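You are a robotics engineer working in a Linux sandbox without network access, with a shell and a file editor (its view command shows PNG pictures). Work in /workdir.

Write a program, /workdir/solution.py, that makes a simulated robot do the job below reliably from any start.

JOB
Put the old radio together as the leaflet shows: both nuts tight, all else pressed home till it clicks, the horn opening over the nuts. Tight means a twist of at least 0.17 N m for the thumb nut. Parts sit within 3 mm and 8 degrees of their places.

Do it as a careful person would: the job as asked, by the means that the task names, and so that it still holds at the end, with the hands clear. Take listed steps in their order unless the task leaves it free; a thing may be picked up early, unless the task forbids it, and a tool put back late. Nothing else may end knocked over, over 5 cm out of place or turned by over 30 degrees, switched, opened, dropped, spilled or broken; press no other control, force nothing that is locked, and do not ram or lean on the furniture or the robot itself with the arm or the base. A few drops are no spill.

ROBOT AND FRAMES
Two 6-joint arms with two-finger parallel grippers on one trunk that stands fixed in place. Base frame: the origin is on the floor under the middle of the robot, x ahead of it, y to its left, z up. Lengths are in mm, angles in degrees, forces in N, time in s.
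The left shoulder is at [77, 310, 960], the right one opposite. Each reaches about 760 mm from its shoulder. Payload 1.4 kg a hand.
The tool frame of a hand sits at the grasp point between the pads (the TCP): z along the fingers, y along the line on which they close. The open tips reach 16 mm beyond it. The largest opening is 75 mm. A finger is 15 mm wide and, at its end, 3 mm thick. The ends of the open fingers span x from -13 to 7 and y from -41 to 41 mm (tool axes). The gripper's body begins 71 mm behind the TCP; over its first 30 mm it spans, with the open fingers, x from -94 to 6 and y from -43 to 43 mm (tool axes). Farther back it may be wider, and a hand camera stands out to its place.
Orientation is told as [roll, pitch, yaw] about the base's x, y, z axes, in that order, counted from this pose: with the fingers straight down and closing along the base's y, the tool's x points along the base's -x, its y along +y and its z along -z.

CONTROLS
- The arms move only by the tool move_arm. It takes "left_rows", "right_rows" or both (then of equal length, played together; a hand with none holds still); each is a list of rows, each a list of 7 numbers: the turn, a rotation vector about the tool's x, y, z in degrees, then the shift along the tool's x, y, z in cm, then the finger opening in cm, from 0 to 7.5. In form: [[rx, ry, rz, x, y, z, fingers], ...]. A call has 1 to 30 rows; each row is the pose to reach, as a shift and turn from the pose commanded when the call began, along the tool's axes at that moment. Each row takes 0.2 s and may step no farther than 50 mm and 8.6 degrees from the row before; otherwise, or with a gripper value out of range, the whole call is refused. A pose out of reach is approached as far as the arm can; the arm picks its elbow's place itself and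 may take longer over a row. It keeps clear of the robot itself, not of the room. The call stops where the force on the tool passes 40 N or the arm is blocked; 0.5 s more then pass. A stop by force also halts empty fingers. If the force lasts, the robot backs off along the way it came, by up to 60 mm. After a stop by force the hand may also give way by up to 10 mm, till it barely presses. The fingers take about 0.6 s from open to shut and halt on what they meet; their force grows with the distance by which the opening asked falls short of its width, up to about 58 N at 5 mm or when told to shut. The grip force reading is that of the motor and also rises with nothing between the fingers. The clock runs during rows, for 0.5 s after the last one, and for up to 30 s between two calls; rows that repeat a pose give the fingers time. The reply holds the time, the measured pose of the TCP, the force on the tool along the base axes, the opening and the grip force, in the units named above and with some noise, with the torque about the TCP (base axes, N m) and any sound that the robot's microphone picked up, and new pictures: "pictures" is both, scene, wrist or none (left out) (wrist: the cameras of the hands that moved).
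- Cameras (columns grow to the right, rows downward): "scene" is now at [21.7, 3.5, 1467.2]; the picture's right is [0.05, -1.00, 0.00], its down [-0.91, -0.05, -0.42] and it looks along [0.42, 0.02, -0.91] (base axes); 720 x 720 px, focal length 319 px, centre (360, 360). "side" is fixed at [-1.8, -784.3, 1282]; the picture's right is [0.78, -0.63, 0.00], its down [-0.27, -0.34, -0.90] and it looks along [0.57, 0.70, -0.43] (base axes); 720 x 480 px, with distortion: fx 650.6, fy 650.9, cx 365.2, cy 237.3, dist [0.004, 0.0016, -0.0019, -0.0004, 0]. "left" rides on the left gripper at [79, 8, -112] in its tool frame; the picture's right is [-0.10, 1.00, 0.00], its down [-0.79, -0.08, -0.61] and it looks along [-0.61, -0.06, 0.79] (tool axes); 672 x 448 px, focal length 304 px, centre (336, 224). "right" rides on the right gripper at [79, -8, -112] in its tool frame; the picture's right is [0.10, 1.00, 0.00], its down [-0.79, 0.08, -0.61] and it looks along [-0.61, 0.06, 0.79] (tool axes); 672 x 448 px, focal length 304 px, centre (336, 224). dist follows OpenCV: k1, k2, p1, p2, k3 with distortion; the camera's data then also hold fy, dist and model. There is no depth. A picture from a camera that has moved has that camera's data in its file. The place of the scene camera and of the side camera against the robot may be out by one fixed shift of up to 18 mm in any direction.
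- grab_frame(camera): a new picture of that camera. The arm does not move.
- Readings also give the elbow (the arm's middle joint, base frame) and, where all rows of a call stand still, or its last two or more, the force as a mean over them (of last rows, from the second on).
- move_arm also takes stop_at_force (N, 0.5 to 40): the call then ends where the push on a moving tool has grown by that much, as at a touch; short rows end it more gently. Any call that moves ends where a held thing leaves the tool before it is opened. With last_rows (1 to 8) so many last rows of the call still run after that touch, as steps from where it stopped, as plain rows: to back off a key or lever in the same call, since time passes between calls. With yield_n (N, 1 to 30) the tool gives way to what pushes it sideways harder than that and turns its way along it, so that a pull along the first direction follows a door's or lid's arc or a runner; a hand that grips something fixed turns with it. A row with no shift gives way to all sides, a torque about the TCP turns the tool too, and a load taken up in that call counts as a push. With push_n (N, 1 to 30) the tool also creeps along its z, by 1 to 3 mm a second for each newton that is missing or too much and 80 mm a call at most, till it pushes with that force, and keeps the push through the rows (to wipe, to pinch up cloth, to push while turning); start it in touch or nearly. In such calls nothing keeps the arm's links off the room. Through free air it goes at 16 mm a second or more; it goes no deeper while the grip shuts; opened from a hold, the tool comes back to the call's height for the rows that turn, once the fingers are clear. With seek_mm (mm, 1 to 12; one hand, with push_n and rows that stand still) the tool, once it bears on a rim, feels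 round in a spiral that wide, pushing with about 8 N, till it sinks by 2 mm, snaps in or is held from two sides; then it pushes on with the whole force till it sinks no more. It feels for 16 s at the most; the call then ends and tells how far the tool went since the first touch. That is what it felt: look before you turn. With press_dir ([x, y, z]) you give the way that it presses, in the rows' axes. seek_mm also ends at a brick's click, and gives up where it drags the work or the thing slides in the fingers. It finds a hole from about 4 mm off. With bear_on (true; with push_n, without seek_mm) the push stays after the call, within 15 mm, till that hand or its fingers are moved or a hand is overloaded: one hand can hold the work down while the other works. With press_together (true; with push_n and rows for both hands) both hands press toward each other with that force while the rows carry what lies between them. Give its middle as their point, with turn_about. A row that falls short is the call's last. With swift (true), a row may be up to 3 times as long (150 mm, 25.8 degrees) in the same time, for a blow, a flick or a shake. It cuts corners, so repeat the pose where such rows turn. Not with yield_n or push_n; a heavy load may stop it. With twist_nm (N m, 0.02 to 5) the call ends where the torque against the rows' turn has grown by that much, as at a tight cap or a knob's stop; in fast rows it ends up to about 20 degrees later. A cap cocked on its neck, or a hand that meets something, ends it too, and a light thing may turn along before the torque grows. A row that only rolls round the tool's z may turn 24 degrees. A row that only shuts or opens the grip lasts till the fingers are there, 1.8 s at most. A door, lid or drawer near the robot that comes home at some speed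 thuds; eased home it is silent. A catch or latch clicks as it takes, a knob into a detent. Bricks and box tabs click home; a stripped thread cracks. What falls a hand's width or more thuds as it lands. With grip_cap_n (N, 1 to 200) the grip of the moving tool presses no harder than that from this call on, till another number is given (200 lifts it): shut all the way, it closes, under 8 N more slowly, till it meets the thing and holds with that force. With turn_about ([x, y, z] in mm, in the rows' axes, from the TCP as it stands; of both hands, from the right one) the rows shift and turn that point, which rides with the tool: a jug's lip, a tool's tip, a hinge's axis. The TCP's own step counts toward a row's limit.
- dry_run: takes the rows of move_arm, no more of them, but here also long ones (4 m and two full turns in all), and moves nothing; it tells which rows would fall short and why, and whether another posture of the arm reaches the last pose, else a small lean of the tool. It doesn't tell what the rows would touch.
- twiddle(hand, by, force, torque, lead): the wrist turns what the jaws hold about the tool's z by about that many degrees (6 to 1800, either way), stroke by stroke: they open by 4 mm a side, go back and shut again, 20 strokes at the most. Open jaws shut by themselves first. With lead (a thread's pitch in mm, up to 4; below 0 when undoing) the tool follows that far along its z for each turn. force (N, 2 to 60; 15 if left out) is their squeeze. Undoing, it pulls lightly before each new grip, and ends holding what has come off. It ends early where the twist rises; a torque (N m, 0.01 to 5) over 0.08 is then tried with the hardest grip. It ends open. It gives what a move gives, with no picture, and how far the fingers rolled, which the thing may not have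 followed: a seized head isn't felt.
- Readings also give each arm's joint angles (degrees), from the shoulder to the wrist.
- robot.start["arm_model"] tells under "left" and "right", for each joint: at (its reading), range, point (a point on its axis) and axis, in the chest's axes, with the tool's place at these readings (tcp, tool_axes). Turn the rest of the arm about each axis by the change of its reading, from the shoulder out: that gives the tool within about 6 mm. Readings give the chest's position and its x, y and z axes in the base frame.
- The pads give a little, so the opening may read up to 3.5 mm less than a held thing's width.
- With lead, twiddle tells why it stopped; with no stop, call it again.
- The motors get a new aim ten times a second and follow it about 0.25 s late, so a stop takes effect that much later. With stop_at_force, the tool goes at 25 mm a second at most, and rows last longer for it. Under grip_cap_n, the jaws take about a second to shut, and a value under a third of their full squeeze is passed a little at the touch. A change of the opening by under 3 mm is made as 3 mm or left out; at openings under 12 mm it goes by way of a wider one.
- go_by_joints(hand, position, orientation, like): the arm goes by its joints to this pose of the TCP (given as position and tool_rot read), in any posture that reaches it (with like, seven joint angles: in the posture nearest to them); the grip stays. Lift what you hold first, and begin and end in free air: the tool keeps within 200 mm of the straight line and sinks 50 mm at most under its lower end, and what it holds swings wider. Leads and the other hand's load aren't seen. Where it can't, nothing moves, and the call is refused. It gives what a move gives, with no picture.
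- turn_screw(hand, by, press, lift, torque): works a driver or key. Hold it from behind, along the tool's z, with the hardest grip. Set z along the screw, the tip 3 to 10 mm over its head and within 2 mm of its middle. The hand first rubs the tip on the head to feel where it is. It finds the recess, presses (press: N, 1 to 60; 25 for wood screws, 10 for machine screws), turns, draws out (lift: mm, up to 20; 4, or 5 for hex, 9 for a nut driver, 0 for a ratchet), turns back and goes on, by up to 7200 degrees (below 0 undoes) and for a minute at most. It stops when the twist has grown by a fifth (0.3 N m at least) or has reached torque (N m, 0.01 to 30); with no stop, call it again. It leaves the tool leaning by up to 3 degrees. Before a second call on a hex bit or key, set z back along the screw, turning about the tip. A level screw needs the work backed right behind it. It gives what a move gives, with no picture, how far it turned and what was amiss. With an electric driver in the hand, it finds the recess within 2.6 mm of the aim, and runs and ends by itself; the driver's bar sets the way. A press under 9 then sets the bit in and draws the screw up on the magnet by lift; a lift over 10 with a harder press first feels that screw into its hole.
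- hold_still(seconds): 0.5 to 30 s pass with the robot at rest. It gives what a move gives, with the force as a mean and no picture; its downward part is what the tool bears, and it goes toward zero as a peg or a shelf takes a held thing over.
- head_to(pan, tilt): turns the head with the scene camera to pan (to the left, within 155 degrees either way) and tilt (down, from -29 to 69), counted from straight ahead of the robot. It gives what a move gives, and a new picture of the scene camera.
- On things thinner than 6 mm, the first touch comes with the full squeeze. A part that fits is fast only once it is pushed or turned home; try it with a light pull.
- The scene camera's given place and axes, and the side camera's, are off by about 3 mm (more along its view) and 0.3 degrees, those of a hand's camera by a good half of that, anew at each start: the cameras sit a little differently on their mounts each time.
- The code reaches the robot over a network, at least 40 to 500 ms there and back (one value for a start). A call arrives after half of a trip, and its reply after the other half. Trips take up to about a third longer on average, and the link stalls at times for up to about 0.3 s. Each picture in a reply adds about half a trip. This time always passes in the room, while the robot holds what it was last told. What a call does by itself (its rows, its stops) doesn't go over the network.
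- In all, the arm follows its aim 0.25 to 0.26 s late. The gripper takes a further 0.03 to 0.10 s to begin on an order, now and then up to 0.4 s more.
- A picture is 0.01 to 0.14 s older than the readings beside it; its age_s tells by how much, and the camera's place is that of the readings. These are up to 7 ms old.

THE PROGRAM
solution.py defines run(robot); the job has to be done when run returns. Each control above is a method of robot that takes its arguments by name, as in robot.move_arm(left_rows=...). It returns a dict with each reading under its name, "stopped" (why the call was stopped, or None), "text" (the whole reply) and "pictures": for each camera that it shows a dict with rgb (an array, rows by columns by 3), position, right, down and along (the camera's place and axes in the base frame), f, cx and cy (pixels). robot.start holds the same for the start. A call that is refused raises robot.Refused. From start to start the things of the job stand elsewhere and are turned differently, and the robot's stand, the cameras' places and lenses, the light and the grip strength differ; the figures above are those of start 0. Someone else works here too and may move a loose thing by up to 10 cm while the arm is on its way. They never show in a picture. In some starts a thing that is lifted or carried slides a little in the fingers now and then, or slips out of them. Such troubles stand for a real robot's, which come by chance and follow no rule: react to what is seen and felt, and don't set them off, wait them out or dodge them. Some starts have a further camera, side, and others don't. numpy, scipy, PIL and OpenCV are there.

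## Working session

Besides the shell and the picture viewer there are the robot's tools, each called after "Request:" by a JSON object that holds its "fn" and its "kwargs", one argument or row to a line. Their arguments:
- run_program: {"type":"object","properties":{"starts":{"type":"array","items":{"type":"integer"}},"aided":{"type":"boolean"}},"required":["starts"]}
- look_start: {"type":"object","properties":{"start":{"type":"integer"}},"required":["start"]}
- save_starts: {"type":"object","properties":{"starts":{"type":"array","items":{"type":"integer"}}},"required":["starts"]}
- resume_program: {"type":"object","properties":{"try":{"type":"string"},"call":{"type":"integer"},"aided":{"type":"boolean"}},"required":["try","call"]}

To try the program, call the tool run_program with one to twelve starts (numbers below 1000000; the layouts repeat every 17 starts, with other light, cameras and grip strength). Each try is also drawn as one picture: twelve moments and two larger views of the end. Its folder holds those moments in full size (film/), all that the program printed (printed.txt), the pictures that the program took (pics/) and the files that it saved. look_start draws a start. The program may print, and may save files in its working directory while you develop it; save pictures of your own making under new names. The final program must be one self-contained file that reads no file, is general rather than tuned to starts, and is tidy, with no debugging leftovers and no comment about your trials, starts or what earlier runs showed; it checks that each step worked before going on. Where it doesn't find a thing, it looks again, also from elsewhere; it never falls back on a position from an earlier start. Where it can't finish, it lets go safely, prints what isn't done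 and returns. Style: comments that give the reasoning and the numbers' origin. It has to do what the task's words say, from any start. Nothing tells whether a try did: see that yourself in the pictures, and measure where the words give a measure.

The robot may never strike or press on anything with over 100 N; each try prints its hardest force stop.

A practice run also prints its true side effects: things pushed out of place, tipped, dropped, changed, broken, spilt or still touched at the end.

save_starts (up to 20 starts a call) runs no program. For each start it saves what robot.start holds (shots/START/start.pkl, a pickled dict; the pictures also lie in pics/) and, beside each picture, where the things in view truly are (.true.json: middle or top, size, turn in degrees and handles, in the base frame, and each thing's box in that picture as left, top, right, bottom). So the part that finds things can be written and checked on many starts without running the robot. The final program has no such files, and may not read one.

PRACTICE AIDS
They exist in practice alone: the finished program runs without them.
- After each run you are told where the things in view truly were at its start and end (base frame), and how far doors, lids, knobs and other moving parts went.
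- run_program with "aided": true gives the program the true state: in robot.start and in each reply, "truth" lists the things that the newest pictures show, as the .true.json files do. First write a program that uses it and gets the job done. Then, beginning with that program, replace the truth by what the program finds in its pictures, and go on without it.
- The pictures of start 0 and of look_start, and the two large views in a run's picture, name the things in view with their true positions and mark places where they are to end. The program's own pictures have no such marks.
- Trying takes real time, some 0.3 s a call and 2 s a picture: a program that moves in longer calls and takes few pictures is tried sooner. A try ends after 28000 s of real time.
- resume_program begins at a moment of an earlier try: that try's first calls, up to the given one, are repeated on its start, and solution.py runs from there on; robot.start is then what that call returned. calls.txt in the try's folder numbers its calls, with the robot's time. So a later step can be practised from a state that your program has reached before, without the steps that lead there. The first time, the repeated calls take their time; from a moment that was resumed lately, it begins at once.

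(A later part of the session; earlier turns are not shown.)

```bash
cd /workdir; cat src/c_vision.py src/d_arm.py
```

```text
# ---------------------------------------------------------------------------------------------
# Seeing. A shape is first matched by its colours, then fitted by its edges.
# ---------------------------------------------------------------------------------------------

# log(red / green), log(green / blue) and log(brightness), each less the table's, so that a
# camera's cast and the light drop out. Mean and spread of the pixels of each material.
PALETTE = [
    (WOOD, 0.8, (0.00, 0.00, -0.02), (0.02, 0.03, 0.10)),
    (WOOD, 0.2, (0.02, 0.01, -0.40), (0.03, 0.04, 0.22)),
    (BRASS, 0.5, (0.01, 0.30, -0.28), (0.05, 0.14, 0.22)),
    (BRASS, 0.2, (0.16, 0.62, -0.78), (0.07, 0.17, 0.18)),
    (BRASS, 0.3, (-0.07, 0.18, 0.08), (0.05, 0.14, 0.20)),
    (BLACK, 0.5, (0.00, 0.00, -1.15), (0.08, 0.15, 0.38)),
    (BLACK, 0.5, (-0.14, -0.25, -0.90), (0.05, 0.08, 0.32)),
    (CHROME, 0.6, (-0.17, -0.27, -0.36), (0.04, 0.06, 0.38)),
    (CHROME, 0.4, (-0.04, -0.07, -0.55), (0.05, 0.08, 0.24)),
    (RED, 1.0, (0.55, -0.19, -0.40), (0.16, 0.08, 0.25)),
    (GREEN, 1.0, (-0.54, -0.01, -0.55), (0.13, 0.07, 0.30)),
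    (BLUE, 1.0, (-0.41, -0.65, -0.45), (0.10, 0.11, 0.30)),
    (BROWN, 0.5, (0.10, -0.08, -0.58), (0.05, 0.07, 0.18)),
    (BROWN, 0.5, (0.13, 0.16, -1.00), (0.07, 0.12, 0.30)),
    (CREAM, 0.65, (-0.13, -0.14, 0.13), (0.04, 0.05, 0.20)),
    (CREAM, 0.35, (-0.05, -0.03, -0.40), (0.03, 0.04, 0.20)),
    (WHITE, 1.0, (-0.20, -0.31, 0.30), (0.03, 0.05, 0.14)),
    (PANEL, 1.0, (-0.15, -0.29, -0.82), (0.04, 0.06, 0.34)),
    (PINE, 1.0, (-0.02, -0.01, 0.09), (0.02, 0.03, 0.06)),
]
# Glossy things partly take on the look of what they mirror: material, look, share.
GLOSS = [(BROWN, CHROME, 0.12), (BROWN, CREAM, 0.12), (BLACK, CHROME, 0.15), (RED, BROWN, 0.15),
         (CHROME, WHITE, 0.1)]


class View:
    """A picture, the pose of its camera (x right, y down, z ahead) and which pixels count."""

    def __init__(self, picture, T=None):
        if T is None:
            axes = np.array([picture[k] for k in ("right", "down", "along")]).T
            T = rigid(pose(axes, picture["position"]))
        self.T, self.f = T, picture["f"]
        self.centre = np.array([picture["cx"], picture["cy"]]) - 0.5
        self.rgb = cv2.GaussianBlur(picture["rgb"].astype(np.float32), (0, 0), 0.6)
        self.free = np.pad(np.ones(np.array(self.rgb.shape[:2]) - 2, np.uint8), 1)
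        self.wood = self.tone = self.evidence = None
        # How sharply the picture changes along x and along y, and the product of both, against
        # the sharpest change nearby. A change of hue counts double, as shading hardly alters it.
        grey = self.rgb.mean(2, keepdims=True)
        hues = np.dstack([grey, 1.15 * (self.rgb - grey)])
        along_y, along_x = np.gradient(hues, axis=(0, 1)) / (cv2.blur(grey, (7, 7))[..., None] + 20)
        ridges = np.stack([(along_x ** 2).sum(2), (along_y ** 2).sum(2), (along_x * along_y).sum(2)])
        self.ridges = ridges / (cv2.dilate(ridges[0] + ridges[1], np.ones((5, 5))) + 0.035 ** 2)

    @property
    def eye(self):
        return self.T[:3, 3]

    def project(self, points):
        p = carry(inv(self.T), points)
        return p[..., :2] / np.maximum(p[..., 2:], 20) * self.f + self.centre, p[..., 2]

    def ray(self, pixels):
        flat = (np.asarray(pixels) - self.centre) / self.f
        return unit(np.concatenate([flat, np.ones(flat.shape[:-1] + (1,))], -1) @ self.T[:3, :3].T)

    def on_level(self, pixels, z):
        ray = self.ray(pixels)
        return self.eye + ray * (z - self.eye[2]) / np.minimum(ray[..., 2:], -1e-3)

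    def at(self, image, pixels):
        """The image's values at these pixels, zero outside of it."""
        u, v = np.round(pixels).astype(int).T
        inside = (u >= 0) & (v >= 0) & (u < image.shape[1]) & (v < image.shape[0])
        return (image[v * inside, u * inside].T * inside).T

    def hide_hull(self, points, margin):
        pixels, depth = self.project(points)
        if depth.max() > 20:
            hull = cv2.convexHull(np.round(np.clip(pixels, -5000, 5000)).astype(np.int32))
            cv2.fillConvexPoly(self.free, hull, 0)
            cv2.polylines(self.free, [hull], True, 0, 2 * margin + 1)

    def hide_balls(self, centres, radii):
        for pixel, depth, radius in zip(*self.project(centres), radii):
            if depth > 20:
                cv2.circle(self.free, tuple(map(int, pixel)), int(radius * self.f / depth) + 2, 0, -1)

    def covered(self, shape, points, margin, before=np.inf):
        """The pixels that a thing's points cover, up to the depth `before`, with a margin in mm."""
        pixels, depth = self.project(points)
        some = (depth > 20) & (depth < before) & (self.at(self.free + 1, pixels) > 0)
        covered = np.zeros_like(self.free)
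        if some.any():
            covered[tuple(np.round(pixels[some]).astype(int).T[::-1])] = 1
            scale = self.f / max(np.median(depth[some]), 60)
            size = 2 * int(round((margin + 0.5 * shape.fine) * scale)) + 1
            covered = cv2.dilate(covered, np.ones((size, size)))
        return covered > 0

    def hide(self, shape, points, margin, before=np.inf):
        self.free[self.covered(shape, points, margin, before)] = 0

    def read_colours(self, table_points, wood=None, usual=True):
        """Weighs for each pixel and material how much better it fits than the picture's mix.

        Only the `usual` pixels are asked for that mix and for the table's colour. That colour is
        read at `table_points`; where too few of them show, `wood` stands for it.
        """
        r, g, b = np.log(self.rgb + 8).transpose(2, 0, 1)
        tone = np.dstack([r - g, g - b, np.log(self.rgb.mean(2) + 8)])
        (pixels, depth), usual = self.project(table_points), self.free * usual > 0
        seen = self.at(tone, pixels[(depth > 20) & self.at(usual, pixels)])
        if len(seen) >= 60 or wood is None:
            # Shadows and most things are darker than the table.
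            wood = np.median(seen[seen[:, 2] >= np.percentile(seen[:, 2], 35)], 0)
        self.wood, self.tone = wood, tone - wood
        fits = np.zeros((PINE + 1,) + self.free.shape, np.float32)
        for colour, share, mean, spread in PALETTE:
            off = (((self.tone - np.float32(mean)) / np.float32(spread)) ** 2).sum(2)
            # Student's t with five degrees of freedom forgives glints and mixed pixels.
            fits[colour] += (1 + off / 5) ** -4 * float(share / np.prod(spread))
        for colour, look, share in GLOSS:
            fits[colour] += share * fits[look]
        fits += 0.05
        some = fits[:, ::4, ::4][:, usual[::4, ::4]]
        mix = np.maximum((some / some.sum(0)).sum(1) / (some.shape[1] + 1), 0.04)
        self.evidence = np.log(0.15 + 0.85 * fits / np.tensordot(mix / mix.sum(), fits, 1))

    def cover(self, shape, T, step):
        """The pixels, `step` apart, that the shape covers, the material at each and its point."""
        rays = unit(shape.points - carry(inv(T), self.eye))
        facing = (rays * shape.normals).sum(1)
        front, points = np.flatnonzero(facing < 0), carry(T, shape.points)
        pixels, depth = self.project(points[front])
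        order = np.argsort(depth)
        cells = np.round(pixels[order] / step).astype(int)
        first = np.unique(cells @ [1, 100000], return_index=True)[1]
        # Where chrome mirrors what lies below it, its colour tells nothing.
        mirrored = (rays - 2 * facing[:, None] * shape.normals) @ T[2, :3]
        first = first[((shape.colours != CHROME) | (mirrored > -0.04))[front[order[first]]]]
        return cells[first] * step, shape.colours[front[order[first]]], points[front[order[first]]]

    def match(self, shape, poses, reach, grain=None):
        """The best of the poses, each also slid in the picture by up to `reach` mm.

        Gives the pose, the slide in pixels, the sum of the evidence and the agreeing share.
        """
        middle = carry(poses[0], shape.middle)
        scale = self.f / max(self.project(middle)[1], 60)
        step = int(max(1, round(scale * (grain or shape.radius / 20))))
        n = int(np.ceil(reach * scale / step))
        covers = [self.cover(shape, T, step) for T in poses]
        pixels = np.vstack([c[0] for c in covers])
        size = np.array(self.free.shape[::-1])
        low = np.clip(pixels.min(0), -n * step, size) - n * step
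        high = np.clip(pixels.max(0), 0, size + n * step) + n * step
        u, v = [np.arange(a, max(b, a + 2 * n * step) + 1, step) for a, b in zip(low, high)]
        inside = np.outer((v >= 0) & (v < size[1]), (u >= 0) & (u < size[0]))
        rows, columns = np.ix_(np.clip(v, 0, size[1] - 1), np.clip(u, 0, size[0] - 1))
        evidence = self.evidence[:, rows, columns] * (self.free[rows, columns] * inside)
        windows = sliding_window_view(evidence, (2 * n + 1, 2 * n + 1), (1, 2))
        # Of equally good slides the shortest is wanted.
        slides = np.stack(np.meshgrid(*[np.arange(-n, n + 1)] * 2), -1)
        toll = 0.02 * np.linalg.norm(slides, axis=2)
        best = (poses[0], np.zeros(2), -np.inf, 0.0)
        for T, (pixels, colours, _) in zip(poses, covers):
            cells = (pixels - low) // step - n
            some = ((cells >= 0) & (cells < windows.shape[2:0:-1])).all(1)
            each = windows[colours[some], cells[some, 1], cells[some, 0]]
            sums = each.sum(0) - toll
            k = np.unravel_index(sums.argmax(), sums.shape)
            if sums[k] * step ** 2 > best[2]:
                each = each[:, k[0], k[1]]
                share = (each > 0).sum() / max((each != 0).sum(), 0.4 * len(pixels))
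                best = (T, slides[k] * step, sums[k] * step ** 2, share)
        return best

    def slid(self, shape, T, slide, how):
        """The pose moved by `slide` pixels: on its "level", "across" the view, or "swung"."""
        middle = carry(T, shape.middle)
        pixel = self.project(middle)[0]
        if how == "level":
            return shift(self.on_level(pixel + slide, middle[2]) - self.on_level(pixel, middle[2])) @ T
        swung = swing(self.ray(pixel), self.ray(pixel + slide), self.eye)
        return swung @ T if how == "swung" else shift(carry(swung, middle) - middle) @ T

    def weigh(self, shape, T, moves):
        """How well colours and edges bear out the shape after each of these small moves from T."""
        scale = self.f / max(self.project(carry(T, shape.middle))[1], 60)
        step = max(1, scale * shape.radius / 16, 1.5 * scale * shape.fine)
        _, colours, inside = self.cover(shape, T, step)
        outline, normals = shape.edges(carry(inv(T), self.eye))
        nx, ny = unit((normals @ T[:3, :3].T @ self.T[:3, :3])[:, :2]).T

        def spots(points):
            p = (inv(self.T) @ moves)[:, :3] @ np.r_[points.T, np.ones((1, len(points)))]
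            u, v = (p[:, :2] / np.maximum(p[:, 2:], 20) * self.f).transpose(1, 0, 2)
            u, v = [np.clip(a + c + 0.5, 0, size - 1).astype(int)
                    for a, c, size in zip((u, v), self.centre, self.free.shape[::-1])]
            return v, u, self.free[v, u]

        v, u, free = spots(inside)
        colour = (self.evidence[colours, v, u] * free).sum(1) * (step / scale) ** 2
        v, u, free = spots(carry(T, outline))
        xx, yy, xy = self.ridges[:, v, u]
        across = xx * nx ** 2 + yy * ny ** 2 + 2 * xy * nx * ny
        edge = (np.maximum(3 * across - 2 * (xx + yy), 0) * free).sum(1) * 2 * shape.fine
        # 25 square mm of colour or 3 mm of edge count as one piece of evidence.
        return colour / 25 + edge / 3

    def hunt(self, shape, T, frame, spread, others=()):
        """The pose near T that this view and any others bear out best, and its score; `spread`
        as in fit().

        Moves are drawn at random, each lot round the best tenth of the last.
        """
        random, spread = np.random.default_rng(0), np.array(spread, float)
        sixes, now = random.normal(0, 1.3, (900, 6)), pose()
        for lot in range(7):
            moves = frame @ shift(sixes[:, 3:] * spread[3:]) @ turn(sixes[:, :3] * spread[:3]) @ inv(frame)
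            scores = sum(view.weigh(shape, now @ T, moves @ inv(now)) for view in (self, *others))
            scores -= 0.5 * (sixes ** 2).sum(1)
            order = np.argsort(-scores)
            best, now = sixes[order[:30]], moves[order[0]]
            mixes = random.normal(0, 1.25 / np.sqrt(30), (270, 30))
            sixes = np.vstack([best, best[:8].mean(0) + mixes @ (best - best.mean(0))])
        return now @ T, scores.max()

    def fit(self, shape, T, frame, spread, widths, known=0):
        """Moves the pose till the shape's edges lie on the picture's.

        spread: how unsure the pose is about (degrees) and along (mm) the axes of `frame`.
        known:  the weight matrix of another picture that the pose has been fitted to already.
        widths: how far off, in pixels, an edge is sought in each round.
        Gives the pose, the share of the visible edge that was found, and the weight matrix that
        the picture lends to these six moves.
        """
        total, prior = np.zeros(6), np.diag(1 / np.array(spread, float) ** 2) + known
        for width in widths:
            points, normals = shape.edges(carry(inv(T), self.eye))
            points, normals = carry(T, points), normals @ T[:3, :3].T
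            pixels, depth = self.project(points)
            seen = (depth > 40) & (self.at(self.free, pixels) > 0)
            if seen.sum() < 12:
                return T, 0.0, np.zeros((6, 6))
            points, normals, pixels, depth = points[seen], normals[seen], pixels[seen], depth[seen]
            across = (normals @ self.T[:3, :3])[:, :2]
            steps = np.arange(-3 * width - 0.5, 3 * width + 0.6, 0.5)
            # Nearer than the fingertips, the shape's own errors outgrow a pixel.
            coarse = np.maximum(140 / depth, 1)
            probes = pixels[:, None] + steps[:, None] * (unit(across) * coarse[:, None])[:, None]
            rgb = cv2.remap(self.rgb, probes.astype(np.float32), None, cv2.INTER_LINEAR,
                            borderMode=cv2.BORDER_REPLICATE)
            change = rgb[:, 2:] - rgb[:, :-2]
            grey = change.mean(2, keepdims=True)
            # A change of hue counts double, as shading and glints hardly alter it.
            sharp = grey[..., 0] ** 2 + 4 * ((change - grey) ** 2).mean(2)
            sharp /= (rgb.mean((1, 2))[:, None] + 20) ** 2
            pull = (sharp / (sharp.max(1, keepdims=True) + 0.03 ** 2)) ** 2
            pull *= np.exp(-0.5 * (steps[1:-1] / width) ** 2)
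            off, found = (pull @ steps[1:-1]) / (pull.sum(1) + 1e-9), pull.max(1)
            slopes = normals * (self.f / depth / np.linalg.norm(across, axis=1))[:, None]
            slopes = slopes @ frame[:3, :3]
            slopes = np.c_[np.radians(np.cross(carry(inv(frame), points), slopes)), slopes]
            # Errors along an edge go together, so all points count as 40 at most, each good to
            # 0.3 px in the picture and to 0.2 mm in the shape.
            weights = found * min(1, 40 / (found.sum() + 1e-9)) / (0.3 ** 2 + (0.2 * self.f / depth) ** 2)
            weight = slopes.T @ (slopes * weights[:, None])
            move = np.linalg.solve(weight + prior, slopes.T @ (weights * off * coarse) - prior @ total)
            total += move
            T = rigid(frame @ shift(move[3:]) @ turn(move[:3]) @ inv(frame) @ T)
        # A few points of edge fit anywhere.
        return T, np.sum((found > 0.4) & (np.abs(off) < 0.7)) / max(len(off), 30), weight


# ---------------------------------------------------------------------------------------------
# The arms. Joints: swing, shoulder, elbow, wrist pitch, wrist yaw, roll. The lengths and
# ranges are those of robot.start["arm_model"].
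# ---------------------------------------------------------------------------------------------

UPPER_ARM, FOREARM, WRIST, HAND = 264.0, np.array([245.0, 0, 60]), 74.0, np.array([44, 0, 166.3])
FINGERS_DOWN = np.diag([-1.0, 1, -1, 1])
STRETCHED = np.degrees(np.arctan2(FOREARM[2], FOREARM[0]))
# Besides the ranges: the elbow grows sluggish within 12 degrees of straight, and near a wrist
# yaw of 90 the pitch and the roll fall into one line.
JOINTS_LOW = np.array([-100, -86, STRETCHED + 12, -88, -78, -118])
JOINTS_HIGH = np.array([100, 116, 170, 88, 78, 118])
# How far each joint's friction lets the command stand off before it follows, in degrees.
JOINT_PLAY = np.array([0.05, 0.18, 0.18, 0.2, 0.24, 0.18])
# The joints as springs, in N m per degree, from the lag behind the command under a known push.
STIFFNESS = np.radians([400, 400, 380, 11.5, 11.5, 11.5])


class Setback(Exception):
    """A step went wrong in a way that another try may mend."""


def about(axis, degrees):
    """turn() for one of the three axes, quick on large stacks."""
    i, j = (axis + 1) % 3, (axis + 2) % 3
    T = np.zeros(np.shape(degrees) + (4, 4))
    T[..., axis, axis] = T[..., 3, 3] = 1
    T[..., i, i] = T[..., j, j] = np.cos(np.radians(degrees))
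    T[..., j, i] = np.sin(np.radians(degrees))
    T[..., i, j] = -T[..., j, i]
    return T


def finger_section(z):
    """A finger is a wedge: its extent along the tool's x, and its thickness, at this z."""
    return -1 - 0.85 * (16 - z), 7.0, np.interp(z, [-49, -18, 16], [25, 6, 3])


def hand_balls():
    """Balls that fill the shut hand and its camera: x, y, z in the tool's frame, the radius,
    and the share of the opening by which each moves along y."""
    balls = []
    for z in (14.5, 11, 7, 2, -4, -11, -18, -27, -38, -50, -62):
        back, front, thick = finger_section(z)
        r = thick / 2
        for x in spaced(back + r, front - r, max(4, (16 - z) / 3)):
            balls += [(x, side * r, z, r, side / 2) for side in (-1, 1)]
    balls += [(-88, side * 12, -64, 12, side / 2) for side in (-1, 1)]
    balls += [(x, y, -83, 19, 0) for x, y in grid((-76, -54, -32, -10), (-25, 0, 25))]
    balls += [(x, y, z, 9, 0) for x, y, z in grid((-87, 1), (-36, 36), (-72, -94))]
    balls += [(-44, 0, -120, 38, 0), (-44, 0, -166, 50, 0), (10, 0, -130, 14, 0),
              (35, 0, -128, 14, 0), (60, 0, -125, 16, 0), (85, 0, -120, 29, 0)]
    return np.array(balls, float)


HAND_BALLS = hand_balls()


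def hand_at(gap):
    return HAND_BALLS[:, :3] + np.multiply.outer(gap, np.outer(HAND_BALLS[:, 4], Y))


def hand_hulls(gap):
    """Convex pieces, in the tool's frame, of what the hand hides from its own camera."""
    def section(z, side):
        back, front, thick = finger_section(z)
        return grid((back, front), side * (gap / 2 + np.array([0, thick])), [z])

    return [grid((-94, 8), (-45, 45), (-66, -110))] + [
        np.vstack([section(z, side) for z in zs])
        for side in (-1, 1) for zs in ((16, -18), (-18, -49, -71))]


class Arm:
    """One arm. Joint angles are as the motors read them; tool poses are the calibrated ones."""

    def __init__(self, robot, name):
        self.robot, self.name, self.side = robot, name, 1 if name == "left" else -1
        self.base = np.array([60, 300 * self.side, 960.0])
        self.parked = np.array([55 * self.side, 0, 90, 80, 0, 0.0])
        self.reply, self.gap = robot.start, 75.0
        # The joint angles last aimed at, and the command that was given for them.
        self.aim = self.command = self.q
        # Where the camera is meant to sit, from the task's figures.
        s = self.side
        axes = np.array([[-0.098 * s, 0.9952, 0], [-0.7868, -0.0773 * s, -0.6124],
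                         [-0.6094, -0.0603 * s, 0.7906]]).T
        self.mount = rigid(pose(axes, (79, 7.7 * s, -112.3)))
        # Calibrated: joint offsets (6), the base's shift, the camera's shift and its turn.
        self.errors = np.zeros(15)
        # The table's colour in this camera; the thing in the hand, its pose in the tool as it was
        # taken or has slid to, and that pose as last seen.
        self.wood = self.held = self.anchor = self.grip = None
        # The poses of part and tool when it was taken, and the sounds since they were last asked.
        self.taken, self.heard = None, ""

    def links(self, q, errors=None):
        """The frames of the elbow, the wrist's pitch joint and the tool."""
        errors = self.errors if errors is None else errors
        q = np.moveaxis(q + errors[:6], -1, 0)
        elbow = (shift(self.base + errors[6:9]) @ about(2, q[0]) @ shift(20 * X) @ about(1, q[1])
                 @ shift(UPPER_ARM * Z) @ about(1, q[2] - 90))
        wrist = elbow @ shift(FOREARM) @ about(1, q[3] - 90)
        return elbow, wrist, (wrist @ shift(-WRIST * Z) @ about(0, q[4]) @ FINGERS_DOWN
                              @ about(2, q[5]) @ shift(HAND))

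    def tool(self, q=None, errors=None):
        return self.links(self.q if q is None else q, errors)[2]

    def camera(self, q, errors=None):
        errors = self.errors if errors is None else errors
        return self.tool(q, errors) @ shift(errors[9:12]) @ self.mount @ turn(errors[12:])

    def joints(self, T, errors=None):
        """The joint angles for tool poses; the elbow comes out near 0 for those out of reach."""
        errors = self.errors if errors is None else errors
        centre, x, z = carry(T, -HAND) - self.base - errors[6:9], T[..., :3, 0], T[..., :3, 2]
        swung = np.arctan2(centre[..., 1], centre[..., 0])
        out = np.stack([np.cos(swung), np.sin(swung), 0 * swung], -1)
        left = np.cross(Z, out)
        yaw = (z * left).sum(-1)
        along = unit(z - left * yaw[..., None])
        ahead = (along * out).sum(-1)
        r, h = (centre * out).sum(-1) - 20 - WRIST * ahead, centre[..., 2] - WRIST * along[..., 2]
        fore = np.linalg.norm(FOREARM)
        cos = (r * r + h * h - UPPER_ARM ** 2 - fore ** 2) / (2 * UPPER_ARM * fore)
        bend = np.arccos(np.clip(cos, -1, 1))
        shoulder = np.arctan2(r, h) - np.arctan2(fore * np.sin(bend), UPPER_ARM + fore * np.cos(bend))
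        elbow = bend + np.radians(STRETCHED)
        pitch = np.arctan2(-along[..., 2], ahead) - shoulder - elbow + np.pi / 2
        x0 = np.cross(left, along)
        roll = np.arctan2((x * np.cross(z, x0)).sum(-1), (x * x0).sum(-1))
        return np.degrees(np.stack([swung, shoulder, elbow * (cos < 1), pitch,
                                    np.arcsin(np.clip(yaw, -1, 1)), roll], -1)) - errors[:6]

    def slack(self, q):
        """Degrees left to the nearest end of a range, as the joint reads and as it stands."""
        off = self.errors[:6]
        return np.minimum(q + np.minimum(off, 0) - JOINTS_LOW,
                          JOINTS_HIGH - q - np.maximum(off, 0)).min(-1)

    def balls(self, q, gap, loaded=False):
        """Centres and radii of balls round hand, wrist, forearm and, if loaded, the held part."""
        elbow, wrist, tool = self.links(q)
        groups = [(carry(tool, hand_at(gap)), HAND_BALLS[:, 3]),
                  (carry(wrist, [(0, 0, 0), (45, 0, -30), (50, 0, -74)]), [55, 38, 38]),
                  (carry(elbow, [(110, 0, 60), (175, 0, 60)]), [48, 48])]
        if loaded:
            points = carry(self.grip, self.held.kind.shape.sparse)
            groups.append((carry(tool, points), np.ones(len(points))))
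        return np.concatenate([g[0] for g in groups], -2), np.concatenate([g[1] for g in groups])

    @property
    def q(self):
        """The joints' readings, by way of the tool's pose, which is given more finely."""
        rot = Rotation.from_euler("xyz", self.reply[self.name + "_tool_rot"], degrees=True)
        read = pose(rot.as_matrix(), self.reply[self.name + "_position"]) @ FINGERS_DOWN
        return self.joints(read, np.zeros(15))

    @property
    def opening(self):
        return self.reply[self.name + "_finger_gap"]

    @property
    def torque(self):
        return np.array(self.reply[self.name + "_wrist_torque"])

    @property
    def away(self):
        return np.abs(self.q - self.parked).max() < 3

    @property
    def part(self):
        """The held part's pose."""
        return self.tool() @ self.grip

    @property
    def loaded(self):
        """No grip is narrower than 11 mm, and the pads give by 3.5 mm at most."""
        return self.held is not None and self.opening > 6

    def play(self, commands, gaps=None, **options):
        """Gives the joints these commands, a row each. Tells whether the call ran through."""
        read = self.tool(np.vstack([self.command, commands]), np.zeros(15))
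        moves = inv(read[0]) @ read[1:]
        gaps = np.clip(np.broadcast_to(self.gap if gaps is None else gaps, len(moves)), 0, 75)
        rows = np.c_[turn_of(moves), moves[:, :3, 3] / 10, gaps / 10]
        try:
            self.reply = self.robot.move_arm(**{self.name + "_rows": rows.tolist()}, **options)
        except self.robot.Refused as refusal:
            self.aim = self.q
            raise Setback(f"a move was refused ({refusal})")
        self.gap, self.command = gaps[-1], commands[-1]
        self.heard += str(self.reply.get("heard", ""))
        # A stop, or a row out of reach, makes the measured pose the commanded one.
        if self.reply["stopped"] or "is now the measured" in self.reply["text"]:
            self.aim = self.command = self.q
        return not self.reply["stopped"]

    def led(self, path):
        """The commands that take the joints along a path: each leads its joint by its play."""
        lead, leads = np.clip(self.command - self.aim, -JOINT_PLAY, JOINT_PLAY), []
        for step in np.diff(np.vstack([self.aim, path]), axis=0):
            lead = np.clip(lead + 6 * step, -JOINT_PLAY, JOINT_PLAY)
            leads.append(lead)
        return path + leads

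    def follow(self, path, free=True, **options):
        """Goes through these joint angles, a row each; `free` if it ends touching nothing."""
        # After a push the command may be more than a row away from where the joints stand.
        rows = int(self.effort(np.array([self.command, path[0]]))[0]) + 1
        path = np.vstack([np.linspace(self.command, path[0], rows + 1)[1:], path[1:]])
        for first in range(0, len(path), 30):
            some = path[first:first + 30]
            commands, self.aim = self.led(some), some[-1]
            if not self.play(commands, **options):
                return False
        if free:
            # What is still missing is sag. Booking the command as if it had been meant for where
            # the arm has got to makes up for that from here on.
            self.aim, self.command = self.q, self.command + self.q - self.aim
        return True

    def effort(self, path):
        """Each step in rows. One may take 50 mm and 8.6 degrees, less some room for the lead."""
        tools = self.tool(path)
        return np.max([np.linalg.norm(np.diff(tools[:, :3, 3], axis=0), axis=1) / 44,
                       np.linalg.norm(turn_of(inv(tools[:-1]) @ tools[1:]), axis=1) / 7.2,
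                       np.abs(np.diff(path, axis=0)).max(1) / 8], 0)

    def paced(self, path, speed):
        """Rows along a closely sampled path that ease in and out, at a share of the top speed."""
        done = np.r_[0, np.cumsum(self.effort(path) / speed + 1e-9)]
        steps = np.r_[0.5, np.ones(max(0, int(np.ceil(done[-1] - 1.3)))), 0.6, 0.2, 0]
        marks = np.cumsum(steps) / steps.sum() * done[-1]
        return np.array([np.interp(marks, done, column) for column in path.T]).T

    def travel(self, path, speed=1.0, **options):
        return self.follow(self.paced(np.vstack([self.command, path]), speed), **options)

    def reaching(self, tools):
        """The joint angles for a row of tool poses that starts nearby."""
        path = self.joints(tools)
        # The soft ends of the ranges lie some degrees inside the real ones.
        if self.slack(path).min() < min(-3, self.slack(self.q) - 1):
            raise Setback("the way is out of reach")
        return path

    def straight(self, *poses, speed=0.3, **options):
        ends = (self.tool(),) + poses
        tools = np.concatenate([line(A, B, 4, 2) for A, B in zip(ends, poses)])
        return self.travel(self.reaching(tools), speed, **options)

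    def wound(self, q, force, point=(0, 0, 0)):
        """The command that pushes with this force (N, a vector) while the joints stand at q.

        A plain move downward would fold the soft wrist and shove the part sideways. So each joint
        is wound up by just the torque that the force, through `point` of the tool, asks of it.
        """
        tools = self.tool(q[..., None, :] + np.vstack([np.zeros(6), 0.01 * np.eye(6)]))
        work = carry(tools, point) @ force / 1000
        return q + (work[..., 1:] - work[..., :1]) / np.radians(0.01) / STIFFNESS

    @property
    def thrust(self):
        """The way to push: down, or toward the horn's plug, as the horn would swivel otherwise."""
        return unit(self.part[:3, 3] - self.tool()[:3, 3]) if self.held.kind is HORN else -Z

    def bear(self, T, force):
        """Aims the held part at the pose T nearby and pushes it down."""
        self.aim = self.joints(T @ inv(self.grip))
        wound = np.clip(self.wound(self.aim, force * self.thrust, self.grip[:3, 3]),
                        JOINTS_LOW - (0, 0, 8, 0, 0, 0), JOINTS_HIGH)
        return self.play(self.paced(np.linspace(self.command, wound, 10), 0.5))

    def couple(self, force):
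        """The torque on the held part beyond that of this push. Readings are good to 0.15 N m."""
        lever = (self.part[:3, 3] - self.tool()[:3, 3]) / 1000
        torque = self.torque + np.cross(lever, force * self.thrust)
        return torque - np.clip(torque, -0.15, 0.15)

    def fingers(self, gap, **options):
        self.play(np.tile(self.command, (2, 1)), gap, **options)

    def picture(self):
        return self.robot.grab_frame(camera=self.name)["pictures"][self.name]
```

```bash
cd /workdir; cat src/e_bench.py
```

```text
# ---------------------------------------------------------------------------------------------
# What is known of the table and all on it, and how the cameras keep that up to date.
# ---------------------------------------------------------------------------------------------

class Thing:
    """T: its pose while it lies loose and is not lost. place: its pose in the cabinet.

    known:    where it was last laid down or seen from close by.
    mistakes: points at which the head camera took something else for it.
    lost:     where it fell from the fingers, till it has been set right again.
    turned:   for a nut, by how many degrees it has gone down its thread.
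    """

    def __init__(self, kind):
        self.kind = kind
        self.T = self.place = self.known = self.lost = None
        self.mistakes, self.turned = [], 0

    @property
    def middle(self):
        return carry(self.T, self.kind.shape.middle)


def clash(shape, T, other, at):
    """Whether two things would share so much room that one of them must be a mistake."""
    return max(shape.sunk(other, inv(T) @ at), other.sunk(shape, inv(at) @ T)) > 0.2


def ranked(fits):
    return sorted(fits, key=lambda fit: -fit[0])


def best_of(fits):
    return ranked(fits)[0]


def sight_lines(marks, eyes):
    shares = np.linspace(0.04, 0.85, 24)[:, None]
    return (1 - shares) * marks[..., None, :] + shares * eyes[:, None, None]


def levelled(T):
    return swing(T[:3, 2], Z, T[:3, 3]) @ T


class Bench:
    def __init__(self):
        self.things = [Thing(kind) for kind in PARTS + [HOLDER]]
        self.cabinet = self.table = self.wall = self.rim = None
        # The head camera's error, its picture from before anything fell, and what is new since.
        self.head_error, self.before, self.news = pose(), None, []

    def pose_of(self, thing):
        return thing.T if thing.place is None else self.cabinet @ thing.place

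    def standing(self, skip=None, sure=False):
        """The shape and pose of all that is about, or only of what was seen from close by."""
        return [(CABINET, self.cabinet)] + [
            (thing.kind.shape, self.pose_of(thing)) for thing in self.things
            if thing is not skip and self.pose_of(thing) is not None
            and (not sure or thing.place is not None or thing.T is thing.known)]

    def neighbours(self, thing, within):
        """The loose things that lie within about so many mm of this one, the nearest first."""
        def apart(other):
            points = carry(inv(thing.T) @ other.T, other.kind.shape.sparse)
            return thing.kind.shape.quick_distance(points).min()

        others = [other for other in self.things if other is not thing and other.T is not None]
        return sorted([other for other in others if apart(other) < within], key=apart)

    def clearance(self, centres, radii, skip=None, table_grace=0):
        """The least room, up to 30 mm, that each set of balls has."""
        points = centres.reshape(-1, 3)
        radii = np.broadcast_to(radii, centres.shape[:-1]).ravel()
        x, z = points[:, 0], points[:, 2] - self.table
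        # The leaflet leans back by 16 degrees; the robot's own stand ends at about x = 130.
        near = np.minimum.reduce([z + table_grace, 0.96 * (self.wall + 0.28 * z - x),
                                  np.maximum(x - 140, points[:, 2] - 1050)]) - radii
        low = np.flatnonzero(z - radii < 280)
        points, radii = points[low], radii[low]
        # A thing may well still be where it was, though the head camera no longer makes it out.
        doubts = [(thing.kind.shape, thing.known) for thing in self.things
                  if thing is not skip and thing.known is not None and thing.known is not thing.T]
        for shape, T in self.standing(skip) + doubts:
            ends = carry(T, grid(*zip(shape.low, shape.high)))
            close = np.arange(len(low))
            for k in (1, 0, 2):
                off = np.abs(points[close, k] - ends[:, k].mean()) - np.ptp(ends[:, k]) / 2
                close = close[off < radii[close] + 30]
            if len(close):
                room = shape.quick_distance(carry(inv(T), points[close])) - radii[close]
                near[low[close]] = np.minimum(near[low[close]], room)
        return np.minimum(near.reshape(centres.shape[:-1]).min(-1), 30)

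    def hidden(self, marks, eyes, skip=None):
        """For each eye and each of its marks, whether something stands in the line of sight."""
        return self.clearance(sight_lines(marks, eyes), 0, skip, table_grace=99) < 1

    def inland(self, points):
        """How far the points lie inside the table's rim."""
        return -(points[..., :2] @ self.rim[:, :2].T + self.rim[:, 2]).max(-1)

    def bare_table(self, eye):
        """Points of the table that nothing should hide from `eye`."""
        points = grid(range(200, int(self.wall), 12), range(-700, 700, 12), [self.table])
        points = points[self.inland(points) > 15]
        rising = (eye - points) / np.maximum(eye[2] - points[:, 2:], 1)
        rays = points[:, None] + np.array([5, 30, 60])[:, None] * rising[:, None]
        return points[self.clearance(rays, 0, table_grace=99) > 10]

    def grounds(self, view):
        """Which pixels look onto the table, and which onto the panel."""
        pixels = np.stack(np.meshgrid(*map(np.arange, view.free.shape[::-1])), -1)
        below = view.on_level(pixels, self.table)
        on_panel = carry(inv(self.cabinet), view.on_level(pixels, self.cabinet[2, 3]))
        on_panel = (np.abs(on_panel[..., :2]) < (84, 174)).all(-1) & (view.eye[2] > self.cabinet[2, 3])
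        return (self.inland(below) > 0) & (below[..., 0] < self.wall - 5) & ~on_panel, on_panel

    @staticmethod
    def mute_greys(view, on_table, on_panel):
        """Floor, leaflet and panel are grey like some of the parts: there only hues count."""
        view.evidence = view.evidence.copy()
        grey = on_panel & (view.tone[..., 2] < -0.3) | ~on_table & ~on_panel
        for colour in (BLACK, CHROME, CREAM, BROWN, PINE):
            view.evidence[colour][grey] = np.minimum(view.evidence[colour][grey], 0)

    # ----- The head camera sees the whole table, to some 3 mm.

    def first_sight(self, picture):
        """Finds the cabinet, and from it the table. Tells whether that worked."""
        view = View(picture)
        ahead = np.array([520, 0, 800])
        view.read_colours(grid(range(330, 650, 15), range(-450, 450, 15), [740]))
        T, slide = view.match(CABINET, shift(ahead) @ turn(Z, np.arange(0, 360, 6)), 260, 8)[:2]
        T = view.slid(CABINET, T, slide, "level")
        T, slide = view.match(CABINET, T @ turn(Z, grid((0, 180), range(-4, 5, 2)).sum(1)), 15, 2.5)[:2]
        T = view.slid(CABINET, T, slide, "level")
        T, found, _ = view.fit(CABINET, T, T, (0.3, 0.3, 2, 10, 10, 20), [2] * 4 + [1] * 5)
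        TRACE("first sight", found)
        if found < 0.5:
            return False
        # The cabinet stands level, which takes the tilt out of the camera's given pose.
        self.cabinet, self.head_error = levelled(T), levelled(T) @ inv(T)
        self.table = self.cabinet[2, 3] - PANEL_HEIGHT
        # The leaflets stand behind the cabinet, so 40 mm behind it all is out of bounds.
        self.wall = self.cabinet[0, 3] + CABINET.high[0] + 40
        view.T = self.head_error @ view.T
        points = grid(range(100, 1000, 5), range(-1000, 1000, 5), [self.table])
        wood = view.at(view.evidence[WOOD], view.project(points)[0]).reshape(180, -1) > -0.5
        patches = ndimage.label(ndimage.binary_opening(wood, iterations=2))[0].ravel()
        # A row of parts may cut the wood in two, so all patches near the cabinet belong to it.
        near = patches[CABINET.distance(carry(inv(self.cabinet), points)) < 120]
        self.rim = ConvexHull(points[np.isin(patches, near[near > 0]), :2]).equations
        return True

    def survey(self, picture):
        """Finds the cabinet and all loose things anew."""
        view = View(picture)
        view.T = self.head_error @ view.T
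        view.read_colours(self.bare_table(view.eye))
        T, slide = view.match(CABINET, self.cabinet @ turn(Z, np.arange(-24, 25, 3)), 130, 4)[:2]
        T = view.slid(CABINET, T, slide, "level")
        T, found, _ = view.fit(CABINET, T, T, (0.01, 0.01, 2, 5, 5, 0.01), [2, 2, 1.5, 1, 1])
        # The arms are calibrated on the cabinet's first pose, so only a real move counts.
        moved = carry(T, CABINET.sparse) - carry(self.cabinet, CABINET.sparse)
        if found > 0.45 and np.abs(moved).max() > 3:
            self.cabinet = T
        self.find_things(view, [thing for thing in self.things if thing.place is None])
        if all(thing.lost is None for thing in self.things):
            self.before = view.rgb
        self.news = self.changes(view)

    def changes(self, view):
        """Points where something has turned up that no known thing accounts for.

        A fallen part may show none of its colours, as when its brass mirrors the dark panel.
        """
        on_table, on_panel = self.grounds(view)
        change = np.abs(view.rgb - self.before).max(2) > 8 + 0.08 * self.before.max(2)
        change &= on_panel | on_table & (view.evidence[WOOD] < -0.5)
        for shape, T in self.standing()[1:]:
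            change &= ~view.covered(shape, carry(T, shape.points), 5)
        blobs, count = ndimage.label(ndimage.binary_dilation(change, iterations=4))
        points = []
        for pixels in (np.argwhere(change & (blobs == k + 1)) for k in range(count)):
            if len(pixels) >= 12:
                level = self.table + PANEL_HEIGHT * np.median(on_panel[tuple(pixels.T)]).round()
                points.append(view.on_level(pixels.mean(0)[::-1], level + 8) - 8 * Z)
        return points

    def find_things(self, view, things):
        """Looks for these things all over the table and the panel."""
        view.hide(CABINET, carry(self.cabinet, CABINET.points[CABINET.colours != PANEL]), 2)
        for thing in self.things:
            if thing not in things and self.pose_of(thing) is not None:
                view.hide(thing.kind.shape, carry(self.pose_of(thing), thing.kind.shape.points), 3)
        on_table, on_panel = self.grounds(view)
        view.read_colours(self.bare_table(view.eye), view.wood, on_table)
        self.mute_greys(view, on_table, on_panel)
        levels = np.where(on_panel, self.cabinet[2, 3], np.where(on_table, self.table, np.nan))
        # Large things of a plain colour first: a nut would fit into the brass of any of them.
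        order = [HORN, GREEN_COIL, BLUE_COIL, RED_VALVE, GOLD_VALVE, LINK, SILVER_VALVE, BROWN_KNOB,
                 CREAM_KNOB, NUT, HOLDER]
        # What still lies where it did comes before all that, so that no twin is taken for it.
        sought = [thing for thing in things if not self.stayed(view, thing)]
        for thing in things:
            if thing in sought:
                thing.T = None
            else:
                view.hide(thing.kind.shape, carry(thing.T, thing.kind.shape.points), 0)
        for thing in sorted(sought, key=lambda thing: order.index(thing.kind)):
            thing.T = self.search(view, thing, levels)
            if thing.T is not None:
                view.hide(thing.kind.shape, carry(thing.T, thing.kind.shape.points), 0)

    @staticmethod
    def stayed(view, thing):
        if thing.T is None:
            return False
        _, slide, _, share = view.match(thing.kind.shape, [thing.T], 6)
        if share > 0.55 and np.abs(slide).max() > 2:
            thing.T = view.slid(thing.kind.shape, thing.T, slide, "level")
        return share > 0.55

    def search(self, view, thing, levels):
        """The pose of the best match for a thing, or None."""
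        kind, shape = thing.kind, thing.kind.shape
        signs = np.maximum(view.evidence[kind.colour], 0) * view.free * np.isfinite(levels)
        signs = cv2.GaussianBlur(signs, (0, 0), 3)
        peaks = np.argwhere((signs == ndimage.maximum_filter(signs, 17)) & (signs > 0.1))
        peaks = peaks[np.argsort(-signs[tuple(peaks.T)])]
        mark = shape.points[shape.colours == kind.colour].mean(0)
        matches = []
        peaks = [peak for peak in peaks if np.isfinite(levels[tuple(peak)])]
        for v, u in peaks[:16 // len(kind.rests)]:
            for k, rest in enumerate(kind.rests):
                poses = kind.lying(levels[v, u] * Z, 15, [rest])
                poses = shift([view.on_level((u, v), p[2]) - p for p in carry(poses, mark)]) @ poses
                for some in np.array_split(poses, len(poses) // 7 + 1):
                    T, slide, score, _ = view.match(shape, some, 25 + shape.radius / 4)
                    odds = 1 if k < kind.usual else 0.6
                    matches.append((score * odds, view.slid(shape, T, slide, "level"), odds))
        best, tried = (0, None), []
        for _, T, odds in ranked(matches):
            ends = carry(T, [shape.middle, shape.middle + 20 * Z])
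            if (len(tried) == 7 or any(np.abs(ends - other).max() < 6 for other in tried)
                    or any(np.abs(ends[0] - point).max() < 20 for point in thing.mistakes)):
                continue
            tried.append(ends)
            T, slide, score, share = view.match(shape, self.turned(kind, T, range(-9, 10, 3)), 5)
            T = view.slid(shape, T, slide, "level")
            T, found, _ = view.fit(shape, T, shift(carry(T, shape.middle)), (0.01, 0.01, 2, 2, 2, 0.01),
                                   (1, 1, 0.8))
            score *= (0.2 + found) * odds
            if share > 0.4 and score > best[0]:
                if not any(clash(shape, T, *other) for other in self.standing()[1:]):
                    best = (score, T)
        return best[1]

    @staticmethod
    def turned(kind, T, degrees):
        if kind.round and abs(T[2, 2]) > 0.99:
            return T[None]
        return turn(Z, np.array(degrees), carry(T, kind.shape.middle)) @ T

    # ----- The hand cameras see to some tenths of a mm.

    def look(self, arm):
        """A view of the hand's camera, without the fingers."""
        view = View(arm.picture(), arm.camera(arm.q))
        for hull in hand_hulls(arm.opening):
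            view.hide_hull(carry(arm.tool(), hull), 2)
        view.read_colours(self.bare_table(view.eye), arm.wood, self.without(view, arm).free)
        arm.wood = view.wood
        TRACE("look", self, arm)
        return view

    def without(self, view, arm, shape=None, T=None):
        """The view less what the arm holds, and less all that may hide some of `shape` at T."""
        view = copy.copy(view)
        view.free = view.free.copy()
        if arm.held and arm.held.kind.shape is not shape:
            held = arm.held.kind.shape
            view.hide(held, carry(arm.part, held.points), 2)
        if shape:
            middle, points = carry(T, shape.middle), carry(T, shape.points)
            # What is lower than this hides too little of it to matter.
            lowest, depth = min(middle[2] - 4, points[:, 2].min() + 12), view.project(middle)[1]
            if shape is CABINET:
                lowest, depth = T[2, 3] + 1, np.inf
            elif self.level(middle) > self.table:
                # What is in its socket does not show.
                view.hide(shape, points[points[:, 2] < self.cabinet[2, 3] - 3], 0)
            for other, at in self.standing():
                if other is not shape or np.linalg.norm(at[:3, 3] - T[:3, 3]) > 1:
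                    points = carry(at, other.points)
                    if other is CABINET:
                        # Its near wall lies behind what leans on it; only the far ones tell.
                        points = points[((points - view.eye) @ at[:3, :3] * other.normals).sum(1) > 0]
                    view.hide(other, points[points[:, 2] > lowest], 1.5, depth)
        return view

    def only_for(self, view, arm, thing, T):
        """The view with just those pixels and colours left that tell of a thing near T."""
        shape = thing.kind.shape
        view = self.without(view, arm, shape, T)
        self.mute_greys(view, *self.grounds(view))
        # Brass that faces the camera squarely glares white.
        glare = view.tone[..., 2] > 0.25
        view.evidence[BRASS][glare] = np.maximum(view.evidence[BRASS][glare], 0)
        for other, at in self.standing(thing, sure=True):
            # A colour tells nothing where it would show without the thing, as at its own socket.
            for colour in np.intersect1d(other.colours, shape.colours):
                behind = view.covered(other, carry(at, other.points[other.colours == colour]), 2)
                view.evidence[colour][behind] = np.minimum(view.evidence[colour][behind], 0)
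        return view

    def find_cabinet(self, view, arm, degrees):
        """The cabinet's pose as a hand sees it whose camera may point so many degrees wrong.

        Gives also the share of its edges found and the fit's weight, in the camera's axes.
        """
        view, T = self.without(view, arm, CABINET, self.cabinet), self.cabinet
        for spread, reach, grain in [(degrees, 20, 5), (degrees / 4, 8, 2.5)][int(degrees < 1):]:
            turns = turn(grid(*[(-spread, 0, spread)] * 3) @ view.T[:3, :3].T, 1, view.eye)
            T = view.slid(CABINET, *view.match(CABINET, turns @ T, reach + 3 * spread, grain)[:2], "swung")
        return view.fit(CABINET, T, view.T, [degrees] * 3 + [4 * degrees] * 3,
                        (4, 4, 3, 3, 2, 2, 1.5, 1.5, 1, 1, 0.8, 0.8))

    def find_socket(self, view, arm, at):
        """The cabinet's pose as seen close by, true above all at its point `at`; or None."""
        clear = self.without(view, arm, CABINET, self.cabinet)

        def settled(T):
            T, found, _ = clear.fit(CABINET, T, T @ shift(at), (0.4, 0.4, 1, 3, 3, 2),
                                    (3, 3, 2, 2, 1.5, 1, 1, 0.8))
            return found, T

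        # The arm is good to 5 mm, and a ring's inner edge is only that far from its outer one.
        fits = [settled(self.cabinet)]
        if fits[0][0] < 0.86:
            fits += [settled(T) for T in shift(grid(*[(-2.5, 2.5)] * 3)) @ self.cabinet]
        for reach in (8, 25):
            if best_of(fits)[0] < 0.6:
                turns = turn(Z, np.linspace(-reach, reach, 9) / 4, carry(self.cabinet, at))
                T, slide = clear.match(CABINET, turns @ self.cabinet, reach, 2)[:2]
                fits.append(settled(clear.slid(CABINET, T, slide, "level")))
        found, T = best_of(fits)
        TRACE("socket", clear, CABINET, T, found)
        return T if found > 0.5 else None

    def find_loose(self, view, arm, thing, thorough):
        """Finds how a thing lies that is known to some 20 mm. Tells whether it was found.

        Unless `thorough`, the pose that it was thought to have is good enough if it fits well.
        """
        kind, shape, view = thing.kind, thing.kind.shape, self.only_for(view, arm, thing, thing.T)

        def settled(T, spread, odds=1.0):
            T, score = view.hunt(shape, T, shift(carry(T, shape.middle)), spread)
            T, found, _ = view.fit(shape, T, shift(carry(T, shape.middle)),
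                                   np.minimum(spread, (1, 1, 1, 0.7, 0.7, 0.7)), (1, 1, 0.8))
            # What would be mostly hidden can be imagined anywhere.
            shown = view.at(view.free, view.project(carry(T, shape.sparse))[0]).mean()
            odds *= self.odds(thing, T) * np.interp(shown, (0.3, 0.6), (0, 1))
            TRACE("loose", view, shape, T, found, score, odds)
            return max(score, 0) * (0.3 + found) * odds, found, T

        def guesses(rests, step):
            """For each rest and each sixth of a turn the pose whose colours match best."""
            middle, matches = carry(best_of(fits)[2], shape.middle), []
            for rest in rests:
                poses = kind.lying([*middle[:2], self.level(middle)], step, [rest])
                for some in np.array_split(poses, max(len(poses) * step // 60, 1)):
                    T, slide, score, _ = view.match(shape, some, 25)
                    T = view.slid(shape, T, slide, "level")
                    matches.append((score * self.odds(thing, T), T))
            return [T for _, T in ranked(matches)]

        # The head camera is good to 6 mm.
        fits = [settled(thing.T, (0.3, 0.3, 6, 6, 6, 0.3))]
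        if thorough or fits[0][1] < 0.75:
            for k, rest in enumerate(kind.rests):
                usual = k < kind.usual or thing.lost is not None
                for T in guesses([rest], 10)[:6 if usual and thorough else 2]:
                    fits.append(settled(T, (0.3, 0.3, 5, 4, 4, 0.3), 0.9 if usual else 0.75))
        if best_of(fits)[1] < 0.85:
            # It may lie with an end on a neighbour.
            fits += [settled(T, (8, 8, 4, 4, 4, 5), 0.8) for _, _, T in ranked(fits)[:4 if thorough else 1]]
        if thorough and best_of(fits)[1] < kind.least + 0.15:
            for T in guesses(kind.leans, 20)[:12:2]:
                fits.append(settled(settled(T, (12, 12, 10, 5, 5, 6))[2], (4, 4, 4, 2, 2, 4), 0.7))
        score, found, T = best_of(fits)
        if found < kind.least or score < 12:
            return False
        thing.T = thing.known = T
        return True

    def odds(self, thing, T):
        """How likely a pose is by the room that it would share with what is known to be there."""
        odds, seat = 1.0, self.cabinet @ SEATS[self.things.index(thing)]
        if np.linalg.norm((T - seat)[:3, 3]) < 10 and T[2, 2] > 0.97:
            return odds
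        for other, at in self.standing(thing, sure=True):
            depth = -other.quick_distance(carry(inv(at) @ T, thing.kind.shape.sparse)).min()
            odds *= np.interp(depth, (4, 8), (1, 0 if other is CABINET else 0.5))
        return odds

    def confirm(self, view, arm, thing):
        """Corrects the pose of a thing that has been seen from close by. Tells whether it fits."""
        shape, view = thing.kind.shape, self.only_for(view, arm, thing, thing.T)
        frame, fits = shift(thing.middle), []
        # Two views of a hand's camera agree within 2 mm, but a lean hardly shows from above.
        for spread in (None, (0.3, 0.3, 1.5, 2, 2, 1.5), (4, 4, 3, 3, 3, 3)):
            if fits and best_of(fits)[1] > 0.8:
                break
            T = view.hunt(shape, thing.T, frame, spread)[0] if spread else thing.T
            T, found, _ = view.fit(shape, T, frame, (0.5, 0.5, 1, 1.5, 1.5, 1.5),
                                   (1, 1, 0.8) if spread else (3, 3, 2, 2, 1.5, 1, 1, 0.8))
            TRACE("loose", view, shape, T, found)
            fits.append((found - 0.03 * len(fits) ** 2, found, T))
        _, found, T = best_of(fits)
        if found > thing.kind.least:
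            thing.T = thing.known = T
        return found > thing.kind.least

    def level(self, point):
        """The height of what lies under a point: the panel or the table."""
        over = (np.abs(carry(inv(self.cabinet), point)[:2]) < (80, 170)).all()
        return self.table + PANEL_HEIGHT * over

    def find_held(self, view, arm):
        """Corrects the held part's pose in the hand. Gives the share of its edges found."""
        shape, tool = arm.held.kind.shape, arm.tool()
        view = self.only_for(view, arm, arm.held, arm.part)
        pinch = tool @ shift(5 * Z)

        def settled(T, spread):
            T, found, _ = view.fit(shape, T, pinch, spread, (2, 1.5, 1, 1, 0.8))
            score = view.weigh(shape, T, pose()[None])[0]
            TRACE("held", view, shape, T, found, score)
            return score, found, T

        score, found, T = settled(tool @ arm.anchor, (1, 1.5, 1, 1, 0.5, 1))
        if found < 0.8:
            # Between flat pads it can only slide along them or swivel about the closing line.
            slid = settled(view.hunt(shape, T, pinch, (2, 10, 2, 4, 0.7, 4))[0], [0.7] * 6)
            if slid[0] > score + 0.1 * abs(score) + 2 and slid[1] > found + 0.08:
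                _, found, T = slid
                TRACE("slid", inv(tool @ arm.anchor) @ T)
                arm.anchor = inv(tool) @ T
        arm.grip = inv(tool) @ T
        return found

    def find_horn(self, views, arm):
        """The held horn's pose from views that the other hand took of it and of its socket."""
        shape, T, pinch = HORN.shape, arm.part, arm.tool()
        for view in views:
            # What is in the socket already does not show.
            points = carry(T, shape.points)
            view.hide(shape, points[points[:, 2] < self.cabinet[2, 3] + 1], 1)
            self.mute_greys(view, *self.grounds(view))
        for spread in ((3, 4, 3, 2.5, 2.5, 2.5), [1] * 6):
            T = views[0].hunt(shape, T, pinch, spread, views[1:])[0]
        shares, weight = [], 0
        for view in views * 2:
            T, found, weight = view.fit(shape, T, T, (2, 2, 2, 4, 4, 4), (1.5, 1, 1), weight)
            shares.append(found)
        for view in views:
            TRACE("horn", view, shape, T, min(shares[-2:]))
        # The whole shape gives its lean, but where the plug is only the plug itself may tell.
        weight = 0
        for view in views:
            view.free &= view.covered(shape, carry(T, shape.points[shape.points[:, 2] < 40]), 4)
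        for view in views * 2:
            T, found, weight = view.fit(shape, T, T, (0.01, 0.01, 0.01, 2, 2, 2), (1.5, 1, 0.8), weight)
            shares.append(found)
        for view in views:
            TRACE("horn", view, shape, T, min(shares[-2:]))
        return T if np.mean(shares[-2:]) > 0.4 else None
```

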